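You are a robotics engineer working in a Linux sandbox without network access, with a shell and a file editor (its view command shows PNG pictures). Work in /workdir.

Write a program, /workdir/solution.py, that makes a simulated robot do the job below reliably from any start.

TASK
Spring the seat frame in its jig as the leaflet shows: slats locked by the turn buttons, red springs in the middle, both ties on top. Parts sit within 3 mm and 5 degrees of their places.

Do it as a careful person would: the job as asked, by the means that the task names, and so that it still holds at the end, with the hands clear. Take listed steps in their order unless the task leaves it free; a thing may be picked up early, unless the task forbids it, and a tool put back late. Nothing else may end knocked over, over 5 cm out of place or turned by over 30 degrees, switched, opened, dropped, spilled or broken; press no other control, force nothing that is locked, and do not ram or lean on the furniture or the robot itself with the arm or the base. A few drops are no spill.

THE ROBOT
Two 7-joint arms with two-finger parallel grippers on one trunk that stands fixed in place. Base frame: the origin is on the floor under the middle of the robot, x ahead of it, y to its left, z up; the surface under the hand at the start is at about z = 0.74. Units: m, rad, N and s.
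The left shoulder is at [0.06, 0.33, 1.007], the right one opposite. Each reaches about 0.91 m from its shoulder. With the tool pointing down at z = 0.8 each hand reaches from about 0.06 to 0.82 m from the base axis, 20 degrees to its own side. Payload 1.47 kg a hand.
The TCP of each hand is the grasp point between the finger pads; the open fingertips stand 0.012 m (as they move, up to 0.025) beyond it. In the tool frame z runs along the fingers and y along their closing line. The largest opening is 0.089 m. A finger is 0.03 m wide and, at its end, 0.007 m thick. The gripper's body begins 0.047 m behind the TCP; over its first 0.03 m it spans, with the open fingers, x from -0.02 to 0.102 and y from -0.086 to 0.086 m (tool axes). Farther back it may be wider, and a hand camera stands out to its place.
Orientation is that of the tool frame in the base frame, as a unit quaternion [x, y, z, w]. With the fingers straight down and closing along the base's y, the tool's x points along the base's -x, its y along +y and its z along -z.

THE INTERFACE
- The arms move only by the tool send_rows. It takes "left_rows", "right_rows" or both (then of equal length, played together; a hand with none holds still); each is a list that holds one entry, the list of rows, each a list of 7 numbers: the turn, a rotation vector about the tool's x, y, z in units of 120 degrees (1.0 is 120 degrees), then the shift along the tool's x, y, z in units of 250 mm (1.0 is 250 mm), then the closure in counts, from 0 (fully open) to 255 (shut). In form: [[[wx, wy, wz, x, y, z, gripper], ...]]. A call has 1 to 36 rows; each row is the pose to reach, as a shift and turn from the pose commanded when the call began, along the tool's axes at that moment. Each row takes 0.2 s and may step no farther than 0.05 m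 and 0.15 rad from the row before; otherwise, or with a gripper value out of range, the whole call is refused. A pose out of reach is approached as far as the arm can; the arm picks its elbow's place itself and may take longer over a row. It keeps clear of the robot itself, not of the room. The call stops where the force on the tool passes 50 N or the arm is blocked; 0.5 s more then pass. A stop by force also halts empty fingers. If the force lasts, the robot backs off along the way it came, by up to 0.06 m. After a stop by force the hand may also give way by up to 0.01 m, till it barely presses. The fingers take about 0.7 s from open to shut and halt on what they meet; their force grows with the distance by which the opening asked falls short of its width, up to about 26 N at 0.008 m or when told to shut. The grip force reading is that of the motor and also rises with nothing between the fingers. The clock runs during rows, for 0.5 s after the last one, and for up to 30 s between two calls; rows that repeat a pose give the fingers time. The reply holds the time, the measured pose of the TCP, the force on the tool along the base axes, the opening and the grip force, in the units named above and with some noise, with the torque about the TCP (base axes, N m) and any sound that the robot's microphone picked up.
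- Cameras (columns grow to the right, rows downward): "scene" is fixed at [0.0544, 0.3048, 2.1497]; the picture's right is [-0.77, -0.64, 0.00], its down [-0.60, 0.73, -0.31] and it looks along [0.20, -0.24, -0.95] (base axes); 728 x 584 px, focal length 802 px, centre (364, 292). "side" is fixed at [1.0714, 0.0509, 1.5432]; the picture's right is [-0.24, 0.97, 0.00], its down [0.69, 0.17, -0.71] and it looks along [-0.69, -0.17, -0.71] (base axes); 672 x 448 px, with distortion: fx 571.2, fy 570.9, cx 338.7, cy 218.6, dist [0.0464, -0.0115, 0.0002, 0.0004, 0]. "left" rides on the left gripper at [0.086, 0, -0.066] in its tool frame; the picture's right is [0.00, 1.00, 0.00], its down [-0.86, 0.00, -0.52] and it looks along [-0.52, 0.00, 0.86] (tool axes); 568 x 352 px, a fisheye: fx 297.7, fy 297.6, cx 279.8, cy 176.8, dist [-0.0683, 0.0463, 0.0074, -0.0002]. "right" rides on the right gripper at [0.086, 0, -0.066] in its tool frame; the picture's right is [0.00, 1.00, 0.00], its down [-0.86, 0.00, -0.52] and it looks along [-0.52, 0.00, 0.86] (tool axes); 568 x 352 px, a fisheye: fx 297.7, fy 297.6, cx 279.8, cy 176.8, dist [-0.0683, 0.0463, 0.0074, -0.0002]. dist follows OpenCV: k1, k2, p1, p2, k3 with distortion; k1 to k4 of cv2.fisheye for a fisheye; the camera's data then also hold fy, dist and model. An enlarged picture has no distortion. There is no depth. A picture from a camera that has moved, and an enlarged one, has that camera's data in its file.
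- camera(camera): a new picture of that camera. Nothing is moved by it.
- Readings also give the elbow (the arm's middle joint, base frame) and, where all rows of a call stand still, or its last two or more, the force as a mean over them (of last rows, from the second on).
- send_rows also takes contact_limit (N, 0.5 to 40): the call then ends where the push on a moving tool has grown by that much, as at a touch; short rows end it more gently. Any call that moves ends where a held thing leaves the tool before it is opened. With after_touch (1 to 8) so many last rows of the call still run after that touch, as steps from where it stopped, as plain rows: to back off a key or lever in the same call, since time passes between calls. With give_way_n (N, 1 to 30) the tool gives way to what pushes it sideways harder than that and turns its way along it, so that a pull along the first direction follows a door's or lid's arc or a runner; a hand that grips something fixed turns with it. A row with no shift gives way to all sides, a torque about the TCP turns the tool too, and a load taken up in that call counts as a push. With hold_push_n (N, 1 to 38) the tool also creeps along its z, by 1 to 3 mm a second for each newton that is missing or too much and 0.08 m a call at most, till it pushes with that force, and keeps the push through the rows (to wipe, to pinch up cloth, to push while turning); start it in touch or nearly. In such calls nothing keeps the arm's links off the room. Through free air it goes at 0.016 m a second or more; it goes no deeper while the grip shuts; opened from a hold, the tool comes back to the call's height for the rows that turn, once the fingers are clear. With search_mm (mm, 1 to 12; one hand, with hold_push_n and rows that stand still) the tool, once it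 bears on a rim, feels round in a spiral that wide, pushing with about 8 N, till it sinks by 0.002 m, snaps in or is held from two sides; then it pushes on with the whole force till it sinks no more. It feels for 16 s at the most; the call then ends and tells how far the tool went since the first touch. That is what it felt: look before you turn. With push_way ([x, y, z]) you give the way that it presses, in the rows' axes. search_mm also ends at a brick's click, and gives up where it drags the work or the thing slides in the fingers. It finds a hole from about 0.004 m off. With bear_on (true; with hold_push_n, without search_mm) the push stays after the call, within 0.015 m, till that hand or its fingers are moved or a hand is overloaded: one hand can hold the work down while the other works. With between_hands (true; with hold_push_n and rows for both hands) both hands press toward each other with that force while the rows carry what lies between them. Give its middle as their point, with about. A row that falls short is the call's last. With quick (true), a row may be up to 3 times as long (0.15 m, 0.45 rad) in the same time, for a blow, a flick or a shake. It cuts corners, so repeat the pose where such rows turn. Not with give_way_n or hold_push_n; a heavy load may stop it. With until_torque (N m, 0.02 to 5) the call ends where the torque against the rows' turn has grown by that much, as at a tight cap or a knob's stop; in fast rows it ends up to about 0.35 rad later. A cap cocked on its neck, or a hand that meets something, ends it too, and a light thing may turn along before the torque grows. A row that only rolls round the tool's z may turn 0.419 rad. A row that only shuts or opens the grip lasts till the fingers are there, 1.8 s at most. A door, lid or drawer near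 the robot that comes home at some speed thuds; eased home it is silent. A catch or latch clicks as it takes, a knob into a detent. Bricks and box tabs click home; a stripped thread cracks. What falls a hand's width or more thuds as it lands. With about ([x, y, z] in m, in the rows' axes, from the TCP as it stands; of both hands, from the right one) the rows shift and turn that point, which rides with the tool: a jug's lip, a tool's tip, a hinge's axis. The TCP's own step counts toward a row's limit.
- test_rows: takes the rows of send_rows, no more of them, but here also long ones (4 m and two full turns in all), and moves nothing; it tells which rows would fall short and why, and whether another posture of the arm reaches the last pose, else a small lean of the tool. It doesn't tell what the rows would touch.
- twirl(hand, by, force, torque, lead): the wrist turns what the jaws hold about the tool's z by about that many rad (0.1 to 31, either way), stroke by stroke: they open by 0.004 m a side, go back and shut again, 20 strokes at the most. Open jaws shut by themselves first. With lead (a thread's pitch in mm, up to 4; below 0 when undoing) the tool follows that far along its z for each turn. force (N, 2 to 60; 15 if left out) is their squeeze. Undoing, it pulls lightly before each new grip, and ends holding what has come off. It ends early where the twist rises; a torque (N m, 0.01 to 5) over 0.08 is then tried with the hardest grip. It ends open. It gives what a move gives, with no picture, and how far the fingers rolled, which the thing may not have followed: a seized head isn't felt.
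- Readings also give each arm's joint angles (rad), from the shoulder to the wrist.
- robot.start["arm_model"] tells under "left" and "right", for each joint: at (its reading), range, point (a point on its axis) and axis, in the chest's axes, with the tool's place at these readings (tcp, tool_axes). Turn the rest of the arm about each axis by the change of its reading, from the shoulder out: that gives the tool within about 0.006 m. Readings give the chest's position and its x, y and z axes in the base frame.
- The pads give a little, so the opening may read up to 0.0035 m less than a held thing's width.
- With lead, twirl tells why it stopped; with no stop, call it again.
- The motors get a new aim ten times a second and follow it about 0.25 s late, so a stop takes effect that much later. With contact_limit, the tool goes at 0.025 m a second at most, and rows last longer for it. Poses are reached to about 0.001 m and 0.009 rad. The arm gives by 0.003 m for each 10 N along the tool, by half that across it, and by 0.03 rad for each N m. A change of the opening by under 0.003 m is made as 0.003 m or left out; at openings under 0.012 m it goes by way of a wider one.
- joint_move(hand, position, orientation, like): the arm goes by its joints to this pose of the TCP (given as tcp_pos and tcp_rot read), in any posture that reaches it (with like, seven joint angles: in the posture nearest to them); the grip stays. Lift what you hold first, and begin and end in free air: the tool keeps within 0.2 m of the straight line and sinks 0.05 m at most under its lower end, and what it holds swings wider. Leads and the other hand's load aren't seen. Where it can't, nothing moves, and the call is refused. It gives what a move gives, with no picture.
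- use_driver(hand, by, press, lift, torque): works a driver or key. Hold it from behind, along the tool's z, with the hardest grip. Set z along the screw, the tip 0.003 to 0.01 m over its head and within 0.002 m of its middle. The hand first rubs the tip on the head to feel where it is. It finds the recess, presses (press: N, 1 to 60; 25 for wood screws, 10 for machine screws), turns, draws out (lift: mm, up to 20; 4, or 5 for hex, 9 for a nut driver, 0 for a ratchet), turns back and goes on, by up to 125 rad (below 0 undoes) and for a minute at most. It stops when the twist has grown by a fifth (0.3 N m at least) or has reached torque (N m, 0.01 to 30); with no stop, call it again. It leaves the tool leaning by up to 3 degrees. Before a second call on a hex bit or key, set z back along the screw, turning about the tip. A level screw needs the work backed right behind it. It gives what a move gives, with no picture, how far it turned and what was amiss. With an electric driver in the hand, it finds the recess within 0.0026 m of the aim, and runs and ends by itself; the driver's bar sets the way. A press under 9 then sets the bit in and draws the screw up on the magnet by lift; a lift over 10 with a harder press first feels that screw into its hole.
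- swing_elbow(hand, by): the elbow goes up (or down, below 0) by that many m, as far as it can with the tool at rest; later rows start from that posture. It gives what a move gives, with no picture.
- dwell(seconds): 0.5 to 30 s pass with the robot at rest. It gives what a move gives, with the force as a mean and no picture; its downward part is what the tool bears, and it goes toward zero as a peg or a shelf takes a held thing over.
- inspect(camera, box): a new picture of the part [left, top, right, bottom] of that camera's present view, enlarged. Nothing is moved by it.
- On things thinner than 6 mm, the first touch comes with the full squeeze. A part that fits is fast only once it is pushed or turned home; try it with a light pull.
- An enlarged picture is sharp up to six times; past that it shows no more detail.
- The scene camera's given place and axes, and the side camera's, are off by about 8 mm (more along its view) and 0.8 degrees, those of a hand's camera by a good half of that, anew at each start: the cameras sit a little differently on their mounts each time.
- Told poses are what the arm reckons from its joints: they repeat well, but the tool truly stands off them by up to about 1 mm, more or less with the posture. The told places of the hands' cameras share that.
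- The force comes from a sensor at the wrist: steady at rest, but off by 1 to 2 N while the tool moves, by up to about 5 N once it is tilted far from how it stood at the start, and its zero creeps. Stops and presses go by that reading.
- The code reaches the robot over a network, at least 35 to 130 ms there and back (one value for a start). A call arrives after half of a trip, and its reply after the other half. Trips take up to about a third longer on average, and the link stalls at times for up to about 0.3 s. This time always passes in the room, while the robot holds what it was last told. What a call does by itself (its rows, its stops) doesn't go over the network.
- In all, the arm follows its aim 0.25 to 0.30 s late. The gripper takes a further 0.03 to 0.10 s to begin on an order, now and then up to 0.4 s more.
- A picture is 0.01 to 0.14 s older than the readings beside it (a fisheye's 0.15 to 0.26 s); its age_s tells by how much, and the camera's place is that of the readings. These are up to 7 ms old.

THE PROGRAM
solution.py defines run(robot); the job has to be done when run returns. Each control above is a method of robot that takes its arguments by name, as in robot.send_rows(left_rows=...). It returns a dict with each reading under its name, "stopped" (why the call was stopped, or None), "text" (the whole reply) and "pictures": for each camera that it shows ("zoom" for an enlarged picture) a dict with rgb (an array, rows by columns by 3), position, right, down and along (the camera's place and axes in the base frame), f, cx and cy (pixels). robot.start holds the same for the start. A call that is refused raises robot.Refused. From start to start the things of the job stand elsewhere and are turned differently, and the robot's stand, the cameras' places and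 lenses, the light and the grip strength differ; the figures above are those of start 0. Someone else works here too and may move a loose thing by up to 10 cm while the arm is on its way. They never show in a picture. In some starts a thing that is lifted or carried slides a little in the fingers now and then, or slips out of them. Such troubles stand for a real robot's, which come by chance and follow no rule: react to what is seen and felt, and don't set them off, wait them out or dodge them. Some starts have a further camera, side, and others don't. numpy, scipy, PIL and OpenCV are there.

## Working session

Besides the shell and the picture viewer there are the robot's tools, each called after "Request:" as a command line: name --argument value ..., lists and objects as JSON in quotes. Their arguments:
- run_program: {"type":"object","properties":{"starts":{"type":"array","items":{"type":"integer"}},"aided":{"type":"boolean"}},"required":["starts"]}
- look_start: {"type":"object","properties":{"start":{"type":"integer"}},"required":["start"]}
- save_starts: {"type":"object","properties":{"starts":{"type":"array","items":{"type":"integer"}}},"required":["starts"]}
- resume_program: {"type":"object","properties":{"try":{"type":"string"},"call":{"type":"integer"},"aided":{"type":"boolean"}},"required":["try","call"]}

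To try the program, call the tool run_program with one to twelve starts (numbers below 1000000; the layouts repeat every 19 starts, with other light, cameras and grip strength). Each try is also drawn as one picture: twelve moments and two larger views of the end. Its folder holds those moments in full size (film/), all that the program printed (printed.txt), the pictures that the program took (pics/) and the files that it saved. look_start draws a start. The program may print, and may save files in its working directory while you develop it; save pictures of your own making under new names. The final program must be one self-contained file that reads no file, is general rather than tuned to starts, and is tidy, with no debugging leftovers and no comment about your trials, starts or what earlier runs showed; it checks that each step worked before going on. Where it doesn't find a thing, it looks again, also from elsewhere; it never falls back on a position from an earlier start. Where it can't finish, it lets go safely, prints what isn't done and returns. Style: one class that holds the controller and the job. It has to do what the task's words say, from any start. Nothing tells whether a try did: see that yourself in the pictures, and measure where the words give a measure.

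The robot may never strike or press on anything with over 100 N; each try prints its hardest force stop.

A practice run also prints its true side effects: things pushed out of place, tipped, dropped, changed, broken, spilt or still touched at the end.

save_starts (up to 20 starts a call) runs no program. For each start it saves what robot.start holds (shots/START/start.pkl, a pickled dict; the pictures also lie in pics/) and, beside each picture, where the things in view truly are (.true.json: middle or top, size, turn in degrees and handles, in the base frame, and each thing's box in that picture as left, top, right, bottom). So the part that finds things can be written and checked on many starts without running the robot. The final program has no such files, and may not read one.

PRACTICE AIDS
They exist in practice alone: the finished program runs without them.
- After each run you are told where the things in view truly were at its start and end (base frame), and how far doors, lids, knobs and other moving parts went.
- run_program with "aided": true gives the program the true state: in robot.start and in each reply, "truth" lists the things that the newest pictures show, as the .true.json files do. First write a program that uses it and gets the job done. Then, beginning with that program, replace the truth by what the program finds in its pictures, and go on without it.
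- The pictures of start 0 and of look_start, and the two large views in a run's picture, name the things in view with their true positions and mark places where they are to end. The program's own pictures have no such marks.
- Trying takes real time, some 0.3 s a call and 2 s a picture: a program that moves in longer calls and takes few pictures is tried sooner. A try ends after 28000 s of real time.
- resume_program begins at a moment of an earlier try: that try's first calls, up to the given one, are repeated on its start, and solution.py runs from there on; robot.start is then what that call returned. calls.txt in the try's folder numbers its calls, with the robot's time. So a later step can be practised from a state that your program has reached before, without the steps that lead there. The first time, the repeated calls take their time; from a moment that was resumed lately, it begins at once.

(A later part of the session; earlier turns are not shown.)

View /workdir/runs/010_start2/film.png

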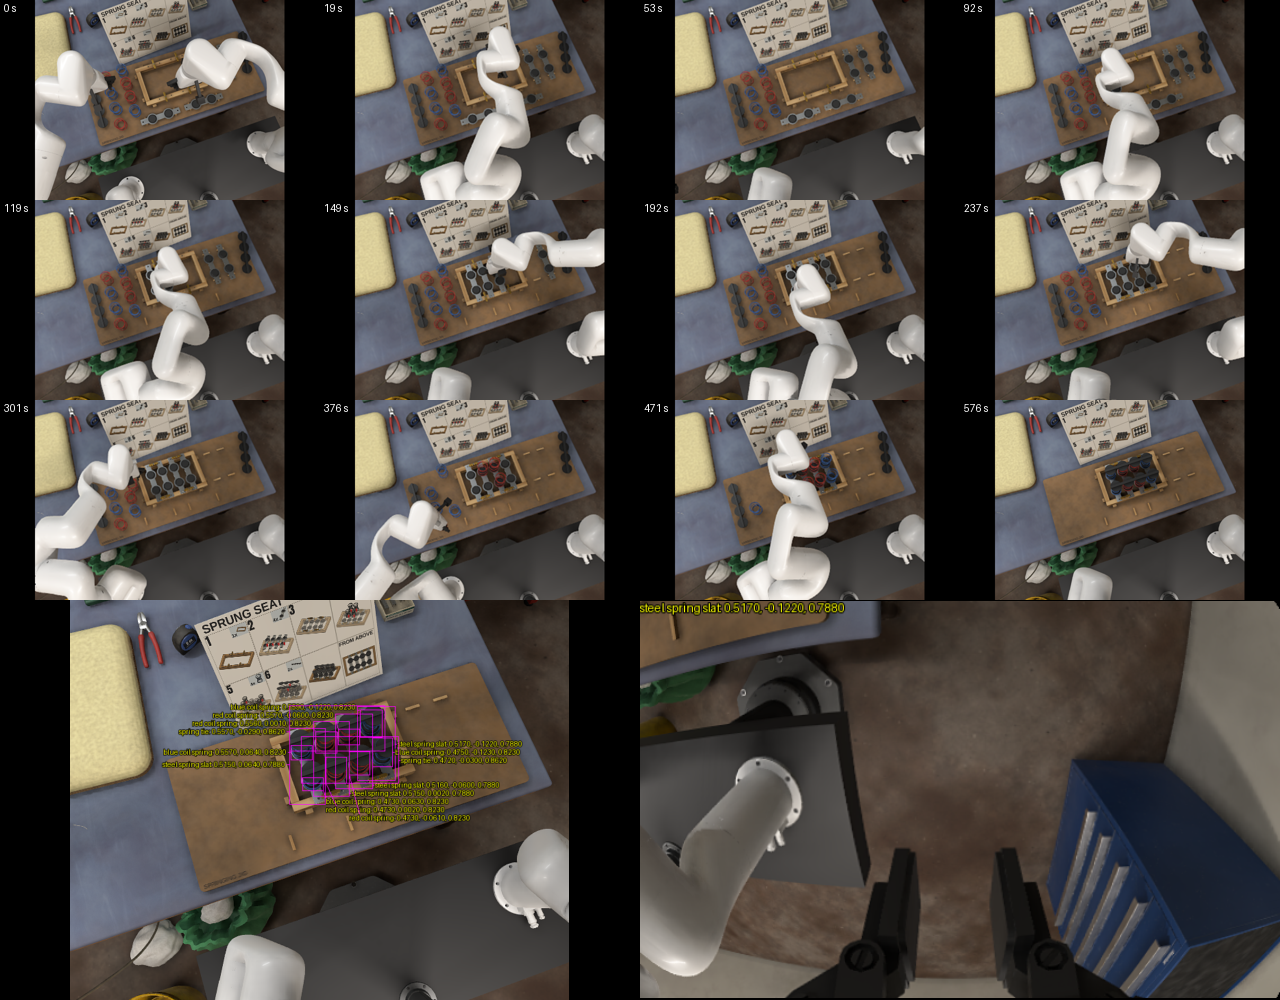

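```bash
cd /workdir && cat build.sh && wc -l dev/p*.py dev/debug.py && cat dev/p0_head.py dev/p1_shapes.py
```

```text
#!/bin/sh
cd /workdir
cat dev/p0_head.py dev/p1_shapes.py dev/p2_fit.py dev/p3_hand.py dev/p4_job.py > solution.py
[ "$1" = final ] || cat dev/debug.py >> solution.py
python3 -c "import solution"
   74 dev/p0_head.py
  181 dev/p1_shapes.py
  281 dev/p2_fit.py
  121 dev/p3_hand.py
  610 dev/p4_job.py
   71 dev/debug.py
 1338 total
"""Springs a seat frame in its jig: slats, turn buttons, red springs, blue springs, ties.

Parts are found in the overhead picture, measured again by the hand cameras just before
they are gripped and just before they are set down, and lowered under a force limit.
Poses are 4 x 4 matrices in the base frame; lengths are metres, angles radians.
"""
from itertools import product
from types import SimpleNamespace as Record

import cv2
import numpy as np
from scipy.optimize import least_squares, linear_sum_assignment
from scipy.spatial.transform import Rotation

MM = 0.001
DEG = np.pi / 180
UP = np.array([0.0, 0.0, 1.0])


# ---------------------------------------------------------------- poses

def pose(position=(0, 0, 0), turn=(0, 0, 0)):
    """The pose with this position and this rotation vector."""
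    return nudge(np.array([*position, *turn], float))


def flat(x=0.0, y=0.0, z=0.0, yaw=0.0):
    """A level pose."""
    return pose((x, y, z), (0, 0, yaw))


def nudge(step):
    """The pose of a six-vector (shift, then rotation vector), or the poses of many."""
    matrix = np.tile(np.eye(4), step.shape[:-1] + (1, 1))
    matrix[..., :3, :3], matrix[..., :3, 3] = Rotation.from_rotvec(step[..., 3:]).as_matrix(), step[..., :3]
    return matrix


def gap(first, second):
    """The six-vector that leads from one pose to another, in the first one's axes."""
    between = np.linalg.inv(first) @ second
    return np.r_[between[:3, 3], Rotation.from_matrix(between[:3, :3]).as_rotvec()]


def carry(matrix, points):
    return np.asarray(points) @ matrix[:3, :3].T + matrix[:3, 3]


def heading(matrix):
    return np.arctan2(matrix[1, 0], matrix[0, 0])


def lean(matrix):
    """How far a pose's z axis leans from the vertical."""
    return np.arccos(np.clip(matrix[2, 2], -1, 1))


def wrap(angle, period=2 * np.pi):
    return (angle + period / 2) % period - period / 2


def apart(first, second):
    """The horizontal distance between two poses."""
    return np.linalg.norm(first[:2, 3] - second[:2, 3])


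def raised(matrix, by):
    return flat(z=by) @ matrix


def spread(shift_mm, turn_deg):
    """Six standard deviations from millimetres and degrees (one value or three of each)."""
    return np.r_[np.ones(3) * shift_mm * MM, np.ones(3) * turn_deg * DEG]


# ---------------------------------------------------------------- the things of the job
# Jig axes: the origin is the middle of the seat frame's top face, x runs along the slats.
# A slat's and a tie's origin is the middle of its underside, x along it; a spring's is its
# middle, z along its axis.

TABLE_HEIGHT = 0.74
TABLE, BOARD = -42 * MM, -30 * MM
BOARD_CORNERS = np.array([[-205, -440], [155, 440]]) * MM
FRAME_HALF = np.array([101.8, 161.8]) * MM
RAIL = 21.7 * MM
PIN_X, BOSS_X = 91 * MM, 42 * MM
SLAT_Y = np.array([-93, -31, 31, 93]) * MM
BUTTONS = list(product((-PIN_X, PIN_X), (62 * MM, -62 * MM)))
BUTTON_TOP = 14.3 * MM
PLATE, PLUG = 3 * MM, 9 * MM
SPRING_HALF, SPRING_RADIUS, WIRE = 37.5 * MM, 26 * MM, 1.5 * MM

STEEL, DARK, WOOD, BRASS, PIVOT, BLACK, RED, BLUE = range(8)


def colour_channels(rgb):
    """For each material a picture in which it is brighter than what usually surrounds it."""
    red, green, blue = cv2.split(rgb)
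    low, high = rgb.min(2), rgb.max(2)
    brass = 0.5 * (red + green) - 1.5 * blue
    return [1.5 * low - high, -0.4 * (red + green + blue), 0.5 * (red + green), brass, -brass,
            20 * (0.65 * np.sqrt(low) - np.sqrt(high)), red - green - abs(blue - green) * np.where(blue > green, 2, 1), blue - red]


def circle(x, y, radius, count):
    """Points on a circle and their outward normals."""
    angle = (np.arange(count) + 0.5) * 2 * np.pi / count
    normals = np.c_[np.cos(angle), np.sin(angle)]
    return normals * radius + (x, y), normals


def oblong(half_x, half_y, step, corner):
    """Points on a rectangle's sides, short of its corners, and their outward normals."""
    points, normals = [], []
    for normal, depth, half in (((1, 0), half_x, half_y), ((0, 1), half_y, half_x)):
        along = np.linspace(corner - half, half - corner, max(2, int(2 * (half - corner) / step) + 1))
        for sign in (1, -1):
            out = sign * np.array(normal, float)
            points += [out * depth + np.array(normal[::-1]) * t for t in along]
            normals += [out] * len(along)
    return np.array(points), np.array(normals)


def wall(outline, foot, top, channel, keep=None, hollow=False, far_only=False, fine=False):
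    """Samples of an upright wall: top and foot, outward normal, and the channel it shows in.

    A wall that is far_only makes a clear edge only where it faces away from the camera;
    a fine one is too small to search for.
    """
    points, normals = outline
    if keep is not None:
        points, normals = points[keep(points)], normals[keep(points)]
    ones = np.ones(len(points))
    return Record(top=np.c_[points, top * ones], foot=np.c_[points, foot * ones],
                  out=np.c_[-normals if hollow else normals, 0 * ones], channel=np.full(len(points), channel),
                  far_only=np.full(len(points), far_only), fine=np.full(len(points), fine))


def joined(walls):
    return Record(**{key: np.concatenate([vars(w)[key] for w in walls]) for key in vars(walls[0])})


def placed(walls, matrix):
    return Record(**{**vars(walls), "top": carry(matrix, walls.top), "foot": carry(matrix, walls.foot),
                     "out": walls.out @ matrix[:3, :3].T})


def slat_model():
    walls = [wall(oblong(102 * MM, 14 * MM, 4 * MM, 3 * MM), PLATE, PLATE, STEEL,
                  keep=lambda p: abs(abs(p[:, 0]) - BOSS_X) > 25 * MM)]
    for side in (-1, 1):
        walls += [wall(circle(side * BOSS_X, 0, 27 * MM, 40), PLATE, PLATE, STEEL,
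                       keep=lambda p: abs(p[:, 1]) > 16 * MM),
                  wall(circle(side * BOSS_X, 0, 21.3 * MM, 32), PLATE, 7.2 * MM, DARK),
                  wall(circle(side * PIN_X, 0, 3 * MM, 10), PLATE, PLATE, STEEL, hollow=True, fine=True)]
    return joined(walls)


def tie_model():
    return joined([wall(circle(x, 0, SPRING_RADIUS, 36), PLUG, PLUG + PLATE, BLACK,
                        keep=lambda p: abs(p[:, 1]) > 9 * MM) for x in SLAT_Y])


def button_model():
    return wall(oblong(24.6 * MM, 4.7 * MM, 4 * MM, 3.5 * MM), 3.5 * MM, BUTTON_TOP, BRASS)


def frame_model(button_angles=(), slats=()):
    """The frame's rails, pins and pivots, with the buttons and without what these slats hide."""
    def bare(points):
        covered = [(y, 12 * MM) for _, y in BUTTONS] + [(y, 17 * MM) for y in slats]
        return np.all([abs(points[:, 1] - y) > half for y, half in covered], axis=0)

    walls = [wall(oblong(*half, 10 * MM, 6 * MM), BOARD, -1.3 * MM, WOOD, bare, hollow, far_only=True)
             for half, hollow in ((FRAME_HALF, False), (FRAME_HALF - RAIL, True))]
    walls += [wall(circle(x, y, 1.3 * MM, 8), 8.2 * MM, 8.4 * MM, STEEL, fine=True)
              for x, y in product((-PIN_X, PIN_X), SLAT_Y) if y not in slats]
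    walls += [wall(circle(x, y, 2.8 * MM, 14), BUTTON_TOP, 15 * MM, PIVOT, fine=True) for x, y in BUTTONS]
    walls += [placed(button_model(), flat(x, y, 0, -angle)) for (x, y), angle in zip(BUTTONS, button_angles)]
    return joined(walls)


def spring_model(channel):
    """Points and tangents along a spring's wire: an hourglass coil between two rings."""
    def coil(t):
        angle = np.pi * (4.5 * t + 0.5)
        radius = np.interp(abs(t), [0, 0.25, 0.5, 0.75], [16.8, 18.4, 22.4, 24.5]) * MM
        return np.c_[radius * np.cos(angle), radius * np.sin(angle), (SPRING_HALF - WIRE) * t]

    t = np.linspace(-0.93, 0.93, 130)
    ring, out = circle(0, 0, SPRING_RADIUS - WIRE, 36)
    rings = [np.c_[ring, np.full(len(ring), side * (SPRING_HALF - WIRE))] for side in (-1, 1)]
    around = np.c_[-out[:, 1], out[:, 0], np.zeros(len(ring))]
    tangent = np.r_[coil(t + 1e-4) - coil(t), around, around]
    return Record(wire=np.vstack([coil(t), *rings]), channel=channel,
                  tangent=tangent / np.linalg.norm(tangent, axis=1, keepdims=True))


def solid(drums):
    """Points that fill upright drums, each given as x, y, radius, foot and top."""
    points = []
    for x, y, radius, foot, top in drums:
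        for z in np.linspace(foot, top, int((top - foot) / (5 * MM)) + 2):
            for r in np.arange(radius, 0, -4 * MM) if z in (foot, top) else [radius]:
                ring = circle(x, y, r, int(2 * np.pi * r / (4 * MM)) + 1)[0]
                points.append(np.c_[ring, np.full(len(ring), z)])
    return np.vstack(points)


def spring_kind(name, channel, rows):
    return Record(name=name, model=spring_model(channel), round=True, width=2 * SPRING_RADIUS,
                  body=solid([(0, 0, SPRING_RADIUS, -SPRING_HALF, SPRING_HALF)]), base=-SPRING_HALF,
                  grip_top=SPRING_HALF, bite=18 * MM, gap=7 * MM, entry=9 * MM,
                  sure=0.6, sigma=spread((4, 4, 2), (4, 4, 30)),
                  places=[flat(x, y, PLATE + SPRING_HALF) for y in rows for x in (BOSS_X, -BOSS_X)])


# A kind of part is gripped `bite` deep below `grip_top` across its `width`, by fingers that
# open by `gap` a side. `base` is its lowest height; it sinks by `entry` into its place.
# A match above `sure` needs no second search; `sigma` is how far a first guess may be off.
SLAT = Record(name="slat", model=slat_model(), round=False, width=28 * MM, base=0.0,
              body=solid([(x, 0, 14 * MM, 0, PLATE) for x in np.linspace(-89, 89, 16) * MM]
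                         + [(x, 0, r, 0, z) for x in (-BOSS_X, BOSS_X)
                            for r, z in ((27 * MM, PLATE), (21 * MM, 12 * MM))]),
              grip_top=PLATE, bite=9.5 * MM, gap=7 * MM, entry=10 * MM,
              sure=0.85, sigma=spread(5, (8, 3, 4)), places=[flat(0, y) for y in SLAT_Y])
RED_SPRING = spring_kind("red spring", RED, SLAT_Y[[1, 2]])
BLUE_SPRING = spring_kind("blue spring", BLUE, SLAT_Y[[0, 3]])
TIE = Record(name="tie", model=tie_model(), round=False, width=12 * MM, base=0.0,
             body=solid([(x, 0, 6 * MM, PLUG, 22 * MM) for x in np.linspace(-113, 113, 39) * MM]
                        + [(x, 0, SPRING_RADIUS, 0, PLUG + PLATE) for x in SLAT_Y]),
             grip_top=22 * MM, bite=9 * MM, gap=8 * MM, entry=PLUG,
             sure=0.8, sigma=spread(5, (8, 3, 4)),
             places=[flat(x, 0, PLATE + 2 * SPRING_HALF - PLUG, np.pi / 2) for x in (BOSS_X, -BOSS_X)])
KINDS = [SLAT, RED_SPRING, BLUE_SPRING, TIE]


def upright(kind, matrix):
    """A spring is the same either way up: the one of its two poses whose axis points up."""
    return matrix @ pose(turn=(0, np.pi, 0)) if kind.round and matrix[2, 2] < 0 else matrix


def aligned(kind, place, matrix):
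    """The place turned about its axis, as the part's symmetry allows, to lie nearest to the pose."""
    turn = heading(np.linalg.inv(place) @ matrix)
    return place @ flat(yaw=turn if kind.round else np.pi * round(turn / np.pi))


def sits_at(part, place):
    error = gap(aligned(part.kind, place, part.pose), part.pose)
    return np.hypot(*error[:2]) < 2.7 * MM and abs(error[2]) < 2.3 * MM and np.linalg.norm(error[3:]) < 4 * DEG


def is_seated(part):
    return any(sits_at(part, place) for place in part.kind.places)
```

```bash
cd /workdir && cat dev/p2_fit.py dev/p3_hand.py
```

```text
# ---------------------------------------------------------------- pictures

FAIR_MATCH = 0.47
RANDOM = np.random.default_rng(0)


def make_view(picture, jig, fix=np.eye(4)):
    """A pinhole picture in jig axes: its told pose, its corrected pose and its colour channels."""
    told = pose(picture["position"])
    axes = np.array([picture["right"], picture["down"], picture["along"]], float).T
    told[:3, :3] = Rotation.from_matrix(axes).as_matrix()
    told = np.linalg.inv(jig) @ told
    rgb = cv2.GaussianBlur(np.asarray(picture["rgb"], np.float32), (0, 0), 0.7)
    return Record(rgb=rgb, channels=colour_channels(rgb), told=told, pose=told @ fix, f=picture["f"],
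                  centre=np.array([picture["cx"], picture["cy"]]) - 0.5,
                  hidden=np.zeros(rgb.shape[:2], np.uint8), taken=np.zeros(rgb.shape[:2], np.uint8))


def project(view, points):
    """Pixels and depths of points."""
    local = (points - view.pose[:3, 3]) @ view.pose[:3, :3]
    depth = np.maximum(local[..., 2], 1e-3)
    return view.f * local[..., :2] / depth[..., None] + view.centre, depth


def sample(image, pixels, outside=0):
    pixels = np.clip(pixels, -9999, 9999).astype(np.float32)
    return cv2.remap(image, pixels, None, cv2.INTER_LINEAR, borderValue=outside)


def flagged(mask, pixels):
    """Which of these pixels are set in the mask or lie outside the picture."""
    height, width = mask.shape
    column, row = np.round(np.clip(pixels, -1, 9999)).astype(int).T
    inside = (column > 2) & (row > 2) & (column < width - 3) & (row < height - 3)
    return ~inside | (mask[row.clip(0, height - 1), column.clip(0, width - 1)] > 0)


def hide(view, points, margin):
    """Marks the convex hull of these points as out of sight."""
    hull = cv2.convexHull(np.clip(project(view, points)[0], -9999, 9999).astype(np.int32))
    cv2.fillConvexPoly(view.hidden, hull, 1)
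    cv2.polylines(view.hidden, [hull], True, 1, 2 * margin)


def claim(views, model, matrix):
    """Marks a thing's outline as explained, so that no second thing is found on it."""
    points, width = (model.wire, 2.7 * MM) if hasattr(model, "wire") else (model.top, 4.5 * MM)
    for view in views:
        pixels, depth = project(view, carry(matrix, points))
        for pixel, radius in zip(np.clip(pixels, -999, 9999), width * view.f / np.maximum(depth, 0.05)):
            cv2.circle(view.taken, tuple(int(p + 0.5) for p in pixel), int(radius + 0.5), 1, -1)


def probe(view, model, matrix, reach):
    """Looks across the model's outline for edges (for wire: ridges) within reach of it.

    Gives for each sample in sight how far off the feature lies, how that distance changes
    with the pose, the size of a pixel there and the feature's strength.
    """
    eye = carry(np.linalg.inv(matrix), view.pose[:3, 3])
    is_wire = hasattr(model, "wire")
    if is_wire:
        points, tangents, usable = model.wire, model.tangent, True
        channel = np.full(len(points), model.channel)
    else:
        near = (model.out * (eye - model.top)).sum(1) > 0
        points, usable = np.where(near[:, None], model.foot, model.top), ~(near & model.far_only)
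        tangents, channel = np.cross(UP, model.out) * np.sign(eye[2]), model.channel
    pixels, depth = project(view, carry(matrix, points))
    usable = usable & ~flagged(view.hidden, pixels) & (depth > 0.02)
    if not usable.any():
        return None
    points, tangents, channel, pixels, depth = (a[usable] for a in (points, tangents, channel, pixels, depth))
    along = project(view, carry(matrix, points + 0.1 * MM * tangents))[0] - pixels
    along /= np.linalg.norm(along, axis=1, keepdims=True) + 1e-12
    across = np.c_[-along[:, 1], along[:, 0]]
    scale = view.f / depth
    span = np.maximum(reach * scale, 2.0)
    steps = np.linspace(-1, 1, 25)
    offsets = span[:, None] * steps
    width = np.maximum(WIRE * scale * 1.5, 2.0) if is_wire else np.maximum(span / 12, 1.0)
    taps = ((-1, -0.5), (0, 1), (1, -0.5)) if is_wire else ((-1, 1), (1, -1))
    response = np.zeros(offsets.shape, np.float32)
    for index in np.unique(channel):
        rows = channel == index
        for (tap, weight), slide in product(taps, (-1, 1)):
            where = (offsets[rows] + tap * width[rows, None])[..., None] * across[rows, None]
            where += (pixels[rows] + slide * along[rows])[:, None]
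            response[rows] += weight / 2 * sample(view.channels[index], where)
    peaks = (response[:, 1:-1] >= response[:, :-2]) & (response[:, 1:-1] > response[:, 2:])
    best = np.argmax(response[:, 1:-1] * peaks * np.exp(-steps[1:-1] ** 2), axis=1) + 1
    rows = np.arange(len(best))
    before, strength, after = (response[rows, best + k] for k in (-1, 0, 1))
    fraction = np.clip(0.5 * (before - after) / np.minimum(before - 2 * strength + after, -1e-6), -1, 1)
    ray = (pixels - view.centre) / view.f
    pull = np.c_[across, -(across * ray).sum(1)] @ view.pose[:3, :3].T @ matrix[:3, :3]
    return Record(miss=(steps[best] + fraction / 12) * span / scale, slope=np.c_[pull, np.cross(points, pull)],
                  pixel=1 / scale, strength=strength * peaks[rows, best - 1], usable=usable, pixels=pixels,
                  free=~flagged(view.taken, pixels))


def fit(views, model, start, sigma, reach=4 * MM):
    """The pose near the start, held to it by sigma, at which the model meets the pictures.

    With it come the share of the outline that was in sight, the share of that which
    matched, the share that matched and is not claimed by another thing, and the
    information matrix.
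    """
    matrix, stiffness = start, np.diag(1 / sigma ** 2)
    spans = [reach]
    while spans[-1] > 1.2 * MM:
        spans.append(spans[-1] * 0.7)
    for span in spans + spans[-1:]:
        probes = [p for p in (probe(view, model, matrix, span) for view in views) if p]
        if not probes:
            return Record(pose=start, seen=0.0, match=0.0, own=0.0, information=np.zeros((6, 6)))
        found = joined(probes)
        trust = np.clip((found.strength - 3) / 12, 0, 1)
        noise = np.maximum(span / 4, 0.5 * found.pixel)
        step, drift = np.zeros(6), gap(start, matrix)
        for softness in (3, 2, 1, 1):
            left = (found.miss - found.slope @ step) / (softness * noise)
            weight = trust / (1 + left ** 2) ** 2 / (2 * noise) ** 2
            information = found.slope.T @ (found.slope * weight[:, None])
            step = np.linalg.solve(information + stiffness,
                                   found.slope.T @ (weight * found.miss) - stiffness @ drift)
        matrix = matrix @ nudge(step)
    close = abs(found.miss - found.slope @ step) < np.maximum(0.6 * MM, found.pixel)
    matched = close & (found.strength > 7)
    return Record(pose=matrix, seen=np.any([p.usable for p in probes], axis=0).mean(), match=matched.mean(),
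                  own=(matched & found.free).mean(), information=information)


def wire_map(view, channel):
    """Where the picture shows unclaimed wire of this colour, from 0 to 1."""
    ridges = cv2.morphologyEx(view.channels[channel], cv2.MORPH_TOPHAT, np.ones((17, 17), np.uint8))
    coloured = view.channels[channel] > 0
    return np.clip((ridges - 12) / 25, 0, 1) * coloured * (view.hidden == 0) * (view.taken == 0)


def scorer(views, model, near, slack):
    """A quick rating of many poses of the model near a point, forgiving errors up to the slack."""
    if hasattr(model, "wire"):
        points = model.wire[::3]
        maps = []
        for view in views:
            wire = wire_map(view, model.channel)
            blur = 0.5 * slack * view.f / np.linalg.norm(near - view.pose[:3, 3])
            maps.append(cv2.GaussianBlur(wire, (0, 0), blur) - 0.5 * cv2.GaussianBlur(wire, (0, 0), 4 * blur))
    else:
        chosen = np.flatnonzero(~model.fine)
        chosen = chosen[::len(chosen) // 60 + 1]
        points = np.vstack([model.top[chosen] + side * slack * model.out[chosen] for side in (-1, 1)])
        channel = model.channel[chosen]
        maps = [{c: np.where(view.hidden | view.taken, np.nan, view.channels[c]) for c in set(channel)}
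                for view in views]
    points = np.c_[points, np.ones(len(points))].astype(np.float32)

    def evidence(view, images, poses):
        local = (np.linalg.inv(view.pose)[:3] @ poses).astype(np.float32).reshape(-1, 4) @ points.T
        x, y, z = np.moveaxis(local.reshape(len(poses), 3, -1), 1, 0)
        scale = np.float32(view.f) / np.maximum(z, np.float32(0.02))
        pixels = cv2.merge([x * scale + np.float32(view.centre[0]), y * scale + np.float32(view.centre[1])])
        if hasattr(model, "wire"):
            return sample(images, pixels, -0.1)
        inner, outer = np.split(pixels, 2, axis=1)
        steps = [sample(images[c], inner[:, channel == c], np.nan) - sample(images[c], outer[:, channel == c], np.nan)
                 for c in images]
        return np.fmin(np.fmax(np.hstack(steps) / 25, 0), 1)

    def rate(poses):
        return np.concatenate([np.max([evidence(view, images, poses[k:k + 4000])
                                       for view, images in zip(views, maps)], axis=0).mean(1)
                               for k in range(0, len(poses), 4000)])
    return rate


def distinct(poses, scores, count, spacing):
    """The best poses, no two of them closer together than the spacing."""
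    marks = (poses[:, :3] @ np.array([[0, 0.04, 0], [0, 0, 0], [0, 0, 0.04], [1, 1, 1]])).reshape(-1, 9)
    left, chosen = np.argsort(-scores)[:20000], []
    while len(left) and len(chosen) < count:
        chosen.append(left[0])
        left = left[abs(marks[left] - marks[left[0]]).max(1) > spacing]
    return poses[chosen], scores[chosen]


def search(views, model, guesses, sigma, slack=3 * MM, count=6):
    """Fits of the model, best first, that grow from the most promising of many guessed poses."""
    if not len(guesses):
        return []
    rate = scorer(views, model, np.median(guesses[:, :3, 3], axis=0), slack)
    poses, scores = distinct(guesses, rate(guesses), 10 * count, 2 * slack)
    jitter = np.minimum(sigma, slack / np.array([1, 1, 1, 0.04, 0.04, 0.04]))
    for size in (0.8, 0.6, 0.4, 0.25):
        trials = poses[:, None] @ shaken(jitter * size, 60)
        rated = rate(trials.reshape(-1, 4, 4)).reshape(len(poses), -1)
        poses, scores = trials[np.arange(len(poses)), rated.argmax(1)], rated.max(1)
    fits = [fit(views, model, start, sigma, 1.3 * slack) for start in distinct(poses, scores, count, 2 * slack)[0]]
    return sorted(fits, key=merit, reverse=True)


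def merit(found):
    return found.own * min(1.0, 3 * found.seen)


def shaken(sigma, count):
    """Random small poses, the first of them none at all."""
    return nudge(np.r_[np.zeros((1, 6)), RANDOM.normal(size=(count - 1, 6)) * sigma])


def spots(low, high, step):
    """A grid of horizontal positions."""
    return np.stack(np.meshgrid(*(np.arange(a, b + step / 2, step) for a, b in zip(low, high))), -1).reshape(-1, 2)


def scattered(positions, attitudes):
    """Each of these poses shifted to each of these horizontal positions."""
    poses = np.tile(np.array(attitudes, np.float32), (len(positions), 1, 1, 1))
    poses[:, :, :2, 3] += positions[:, None]
    return poses.reshape(-1, 4, 4)


def find_parts(views, kind, missing):
    """Poses of unclaimed parts of a kind in views from one eye: resting level, else anyhow."""
    eye, resting = views[0].pose[:3, 3], BOARD - kind.base
    positions = spots((-0.3, -0.9), (0.45, 0.9), 3 * MM if kind.round else 6 * MM)
    promise = np.zeros(len(positions))
    for view in views:
        pixels = project(view, np.c_[positions, np.full(len(positions), resting)])[0]
        here = ~flagged(view.hidden, pixels)
        if kind.round:
            size = int(0.04 * view.f / np.linalg.norm(eye - (0, 0, resting))) + 1
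            density = cv2.blur(wire_map(view, kind.model.channel), (size, size))
            promise[here] = np.maximum(promise[here], density[tuple(np.round(pixels[here]).astype(int).T[::-1])])
        else:
            promise[here] = 1
    positions = positions[promise > 0.06]
    if not len(positions):
        return []

    def tumbled(leads):
        """Guesses on the lines of sight through the leads, at any height and tilted."""
        if kind.round:
            guesses = scattered(positions, [flat(z=resting)])[RANDOM.integers(len(positions), size=300000)]
            tilt = np.where(RANDOM.random(len(guesses)) < 0.5, 0, RANDOM.random(len(guesses)))
            angles = np.c_[RANDOM.uniform(0, 7, len(tilt)), np.arccos(tilt), RANDOM.uniform(0, 7, len(tilt))]
            guesses[:, :3, :3] = Rotation.from_euler("ZYZ", angles).as_matrix()
        else:
            shakes = shaken(spread((6, 6, 0), (18, 10, 3)), 10000)
            guesses = np.concatenate([found.pose @ shakes for found in leads])
        heights = RANDOM.uniform(TABLE - 0.7 * kind.base, 0.06 if kind.round else 0.09, len(guesses))
        sight = guesses[:, :3, 3] - eye
        guesses[:, :3, 3] = eye + sight * ((heights - eye[2]) / sight[:, 2])[:, None]
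        return guesses

    level = [flat(z=resting, yaw=a * DEG) for a in (range(0, 360, 60) if kind.round else range(0, 180, 5))]
    poses = []
    while len(poses) < missing:
        before = len(poses)
        leads = search(views, kind.model, scattered(positions, level), kind.sigma, count=10)
        if merit(leads[0]) < kind.sure:
            loose = spread((5, 5, 30), (10, 10, 30 if kind.round else 3))
            leads = sorted(leads[:1] + search(views, kind.model, tumbled(leads[:4]), loose), key=merit)[-1:]
        for lead in leads:
            found = fit(views, kind.model, lead.pose, kind.sigma, 2 * MM)
            if len(poses) < missing and merit(found) > (kind.sure if len(poses) > before else FAIR_MATCH):
                poses.append(upright(kind, found.pose))
                claim(views, kind.model, found.pose)
        if len(poses) == before:
            break
    return poses


def button_angle(views, index, frame=np.eye(4)):
    """How far a button is turned, clockwise from above; None if it can't be made out."""
    guesses = np.array([frame @ flat(*BUTTONS[index], 0, -a * DEG) for a in range(-4, 96, 4)])
    found = search(views, button_model(), guesses, spread(0.7, (0.2, 0.2, 5)), count=2)[0]
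    return wrap(heading(frame) - heading(found.pose) - np.pi / 4, np.pi) + np.pi / 4 if found.match > 0.4 else None

# ---------------------------------------------------------------- the hands and their room

SIDE = {"left": 1, "right": -1}
SHOULDER = np.array([0.06, 0.33, 1.007])
WRIST = (0, 0, -0.265)
REACH = 0.712
WRIST_RANGE = 163 * DEG
WIDEST = 0.0889
HAND_BOX = [108, 0, 460, 352]
DOWN = np.diag([-1.0, 1.0, -1.0, 1.0])


def tool(x, y, z, yaw, pitch=0.0):
    """A tool pose with the fingers down; at yaw 0 they close along y, the camera toward -x."""
    return flat(x, y, z, yaw) @ DOWN @ pose(turn=(0, pitch, 0))


def tool_yaw(matrix):
    return np.arctan2(-matrix[0, 1], matrix[1, 1])


def backed(matrix, by):
    return matrix @ flat(z=-by)


def tip_length(opening):
    """How far the fingertips stand beyond the TCP."""
    return np.interp(opening / MM, [0, 19, 30, 40, 54, 68, 89], [24.1, 24.8, 24.5, 23.8, 21.9, 18.7, 11.9]) * MM


def finger_sections(opening, side):
    """Corners of cross-sections of a finger, from its tip to the gripper's body, in tool axes."""
    tip, inner = tip_length(opening) / MM, opening / 2 / MM
    sections = [(13, inner, inner + 8, tip), (13, inner, inner + 14, tip - 22), (15, inner, inner + 24, tip - 44),
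                (20, 12, max(inner + 42, 66), -47)]
    return [np.array([(x, side * y, z) for x in (-half, half) for y in (near, far)]) * MM
            for half, near, far, z in sections]


def hand_points(opening):
    """Points on the fingers and under the gripper's body and camera, in tool axes."""
    points = [np.c_[spots((-0.02, -0.086), (0.102, 0.086), 0.0244), np.full(48, -0.047)]]
    for side in (-1, 1):
        sections = finger_sections(opening, side)
        for lower, upper in zip(sections, sections[1:]):
            for corners in (lower, (lower + upper) / 2):
                points += [corners, (corners[:2] + corners[2:]) / 2]
    return np.vstack(points)


def hide_hand(view, tcp, opening, margin):
    for side in (-1, 1):
        sections = finger_sections(opening, side)
        for lower, upper in zip(sections, sections[1:]):
            hide(view, carry(tcp, np.r_[lower, upper]), margin)
    view.hidden[int(0.92 * len(view.hidden)):] = 1


def solve_mount(sightings):
    """The hand camera's mounting error and the frame's pose that explain these sightings of it."""
    sigma = np.r_[spread(6, 0.5), spread((50, 50, 0.7), (0.03, 0.03, 10))]
    play = np.diag(spread(0.6, 0.2) ** 2)
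    weights = [np.linalg.inv(np.linalg.cholesky(np.linalg.inv(found.information + np.eye(6)) + play))
               for _, found in sightings]

    def misfit(values):
        fix, frame = nudge(values[:6]), nudge(values[6:])
        terms = [weight @ gap(view.told @ fix @ np.linalg.inv(view.pose) @ found.pose, frame)
                 for (view, found), weight in zip(sightings, weights)]
        return np.concatenate([values / sigma, *terms])

    values = least_squares(misfit, np.zeros(12), x_scale=MM, loss="soft_l1", f_scale=2).x
    return nudge(values[:6]), nudge(values[6:])


MAP_CELL, MAP_CORNER, MAP_SHAPE = 2 * MM, np.array([-0.5, -1.0]), (550, 1000)
FIXTURE = solid([(x, y, 11 * MM, 0, 0) for x, y in oblong(*(FRAME_HALF - RAIL / 2), 8 * MM, 0)[0]]
                + [(x, y, 7 * MM, -12 * MM, -12 * MM) for x, y in oblong(*(FRAME_HALF + 6 * MM), 8 * MM, 0)[0]]
                + [(x, y, 3 * MM, 10 * MM, 10 * MM) for x, y in product((-PIN_X, PIN_X), SLAT_Y)]
                + [(x, y, 25 * MM, BUTTON_TOP, BUTTON_TOP) for x, y in BUTTONS])
RESTS = solid([(x * MM, y * MM, 7 * MM, 0, 0) for x in (-76, 76) for y in (-14, -5, 5, 14)])


def map_cells(points):
    cells = np.round((points[..., :2] - MAP_CORNER) / MAP_CELL).astype(int)
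    return cells[..., 0].clip(0, MAP_SHAPE[0] - 1), cells[..., 1].clip(0, MAP_SHAPE[1] - 1)


def height_map(clouds, margin):
    """The heights of table, board, frame, leaflet and these point clouds, widened by the margin."""
    x, y = np.moveaxis(np.indices(MAP_SHAPE).T.swapaxes(0, 1) * MAP_CELL + MAP_CORNER, 2, 0)
    (x0, y0), (x1, y1) = BOARD_CORNERS
    heights = np.where((x > x0) & (x < x1) & (y > y0) & (y < y1), BOARD, TABLE)
    heights = np.where((x > x1) & (abs(y) < 0.36), np.minimum(TABLE + 1.73 * (x - x1), 0.24), heights)
    points = np.vstack([FIXTURE, *clouds])
    np.maximum.at(heights, map_cells(points), points[:, 2])
    size = 2 * round(margin / MAP_CELL) + 1
    return cv2.dilate(heights, cv2.getStructuringElement(cv2.MORPH_ELLIPSE, (size, size)))


def intrusion(heights, poses, points):
    """For each pose, how deep the deepest of these points lies under the height map."""
    moved = points @ np.swapaxes(poses[:, :3, :3], 1, 2) + poses[:, None, :3, 3]
    return (heights[map_cells(moved)] - moved[..., 2]).max(1)


def off_board(positions, margin):
    """How far positions lie outside the board, less a margin all round."""
    low, high = BOARD_CORNERS
    return np.maximum(np.maximum(low + margin - positions, positions - high + margin), 0).sum(-1)


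def paced(poses, step, rate):
    """Evenly timed poses along a path, at most a step and a turn of this rate apart."""
    gaps = np.array([gap(a, b) for a, b in zip(poses, poses[1:])])
    cost = np.maximum(np.linalg.norm(gaps[:, :3], axis=1) / step, np.linalg.norm(gaps[:, 3:], axis=1) / rate)
    clock = np.r_[0, np.cumsum(cost + 1e-9)]
    marks = np.interp(np.linspace(0, clock[-1], int(clock[-1]) + 2)[1:], clock, np.arange(len(clock)))
    legs = np.minimum(marks.astype(int), len(gaps) - 1)
    return [poses[k] @ nudge(gaps[k] * (mark - k)) for k, mark in zip(legs, marks)]
```

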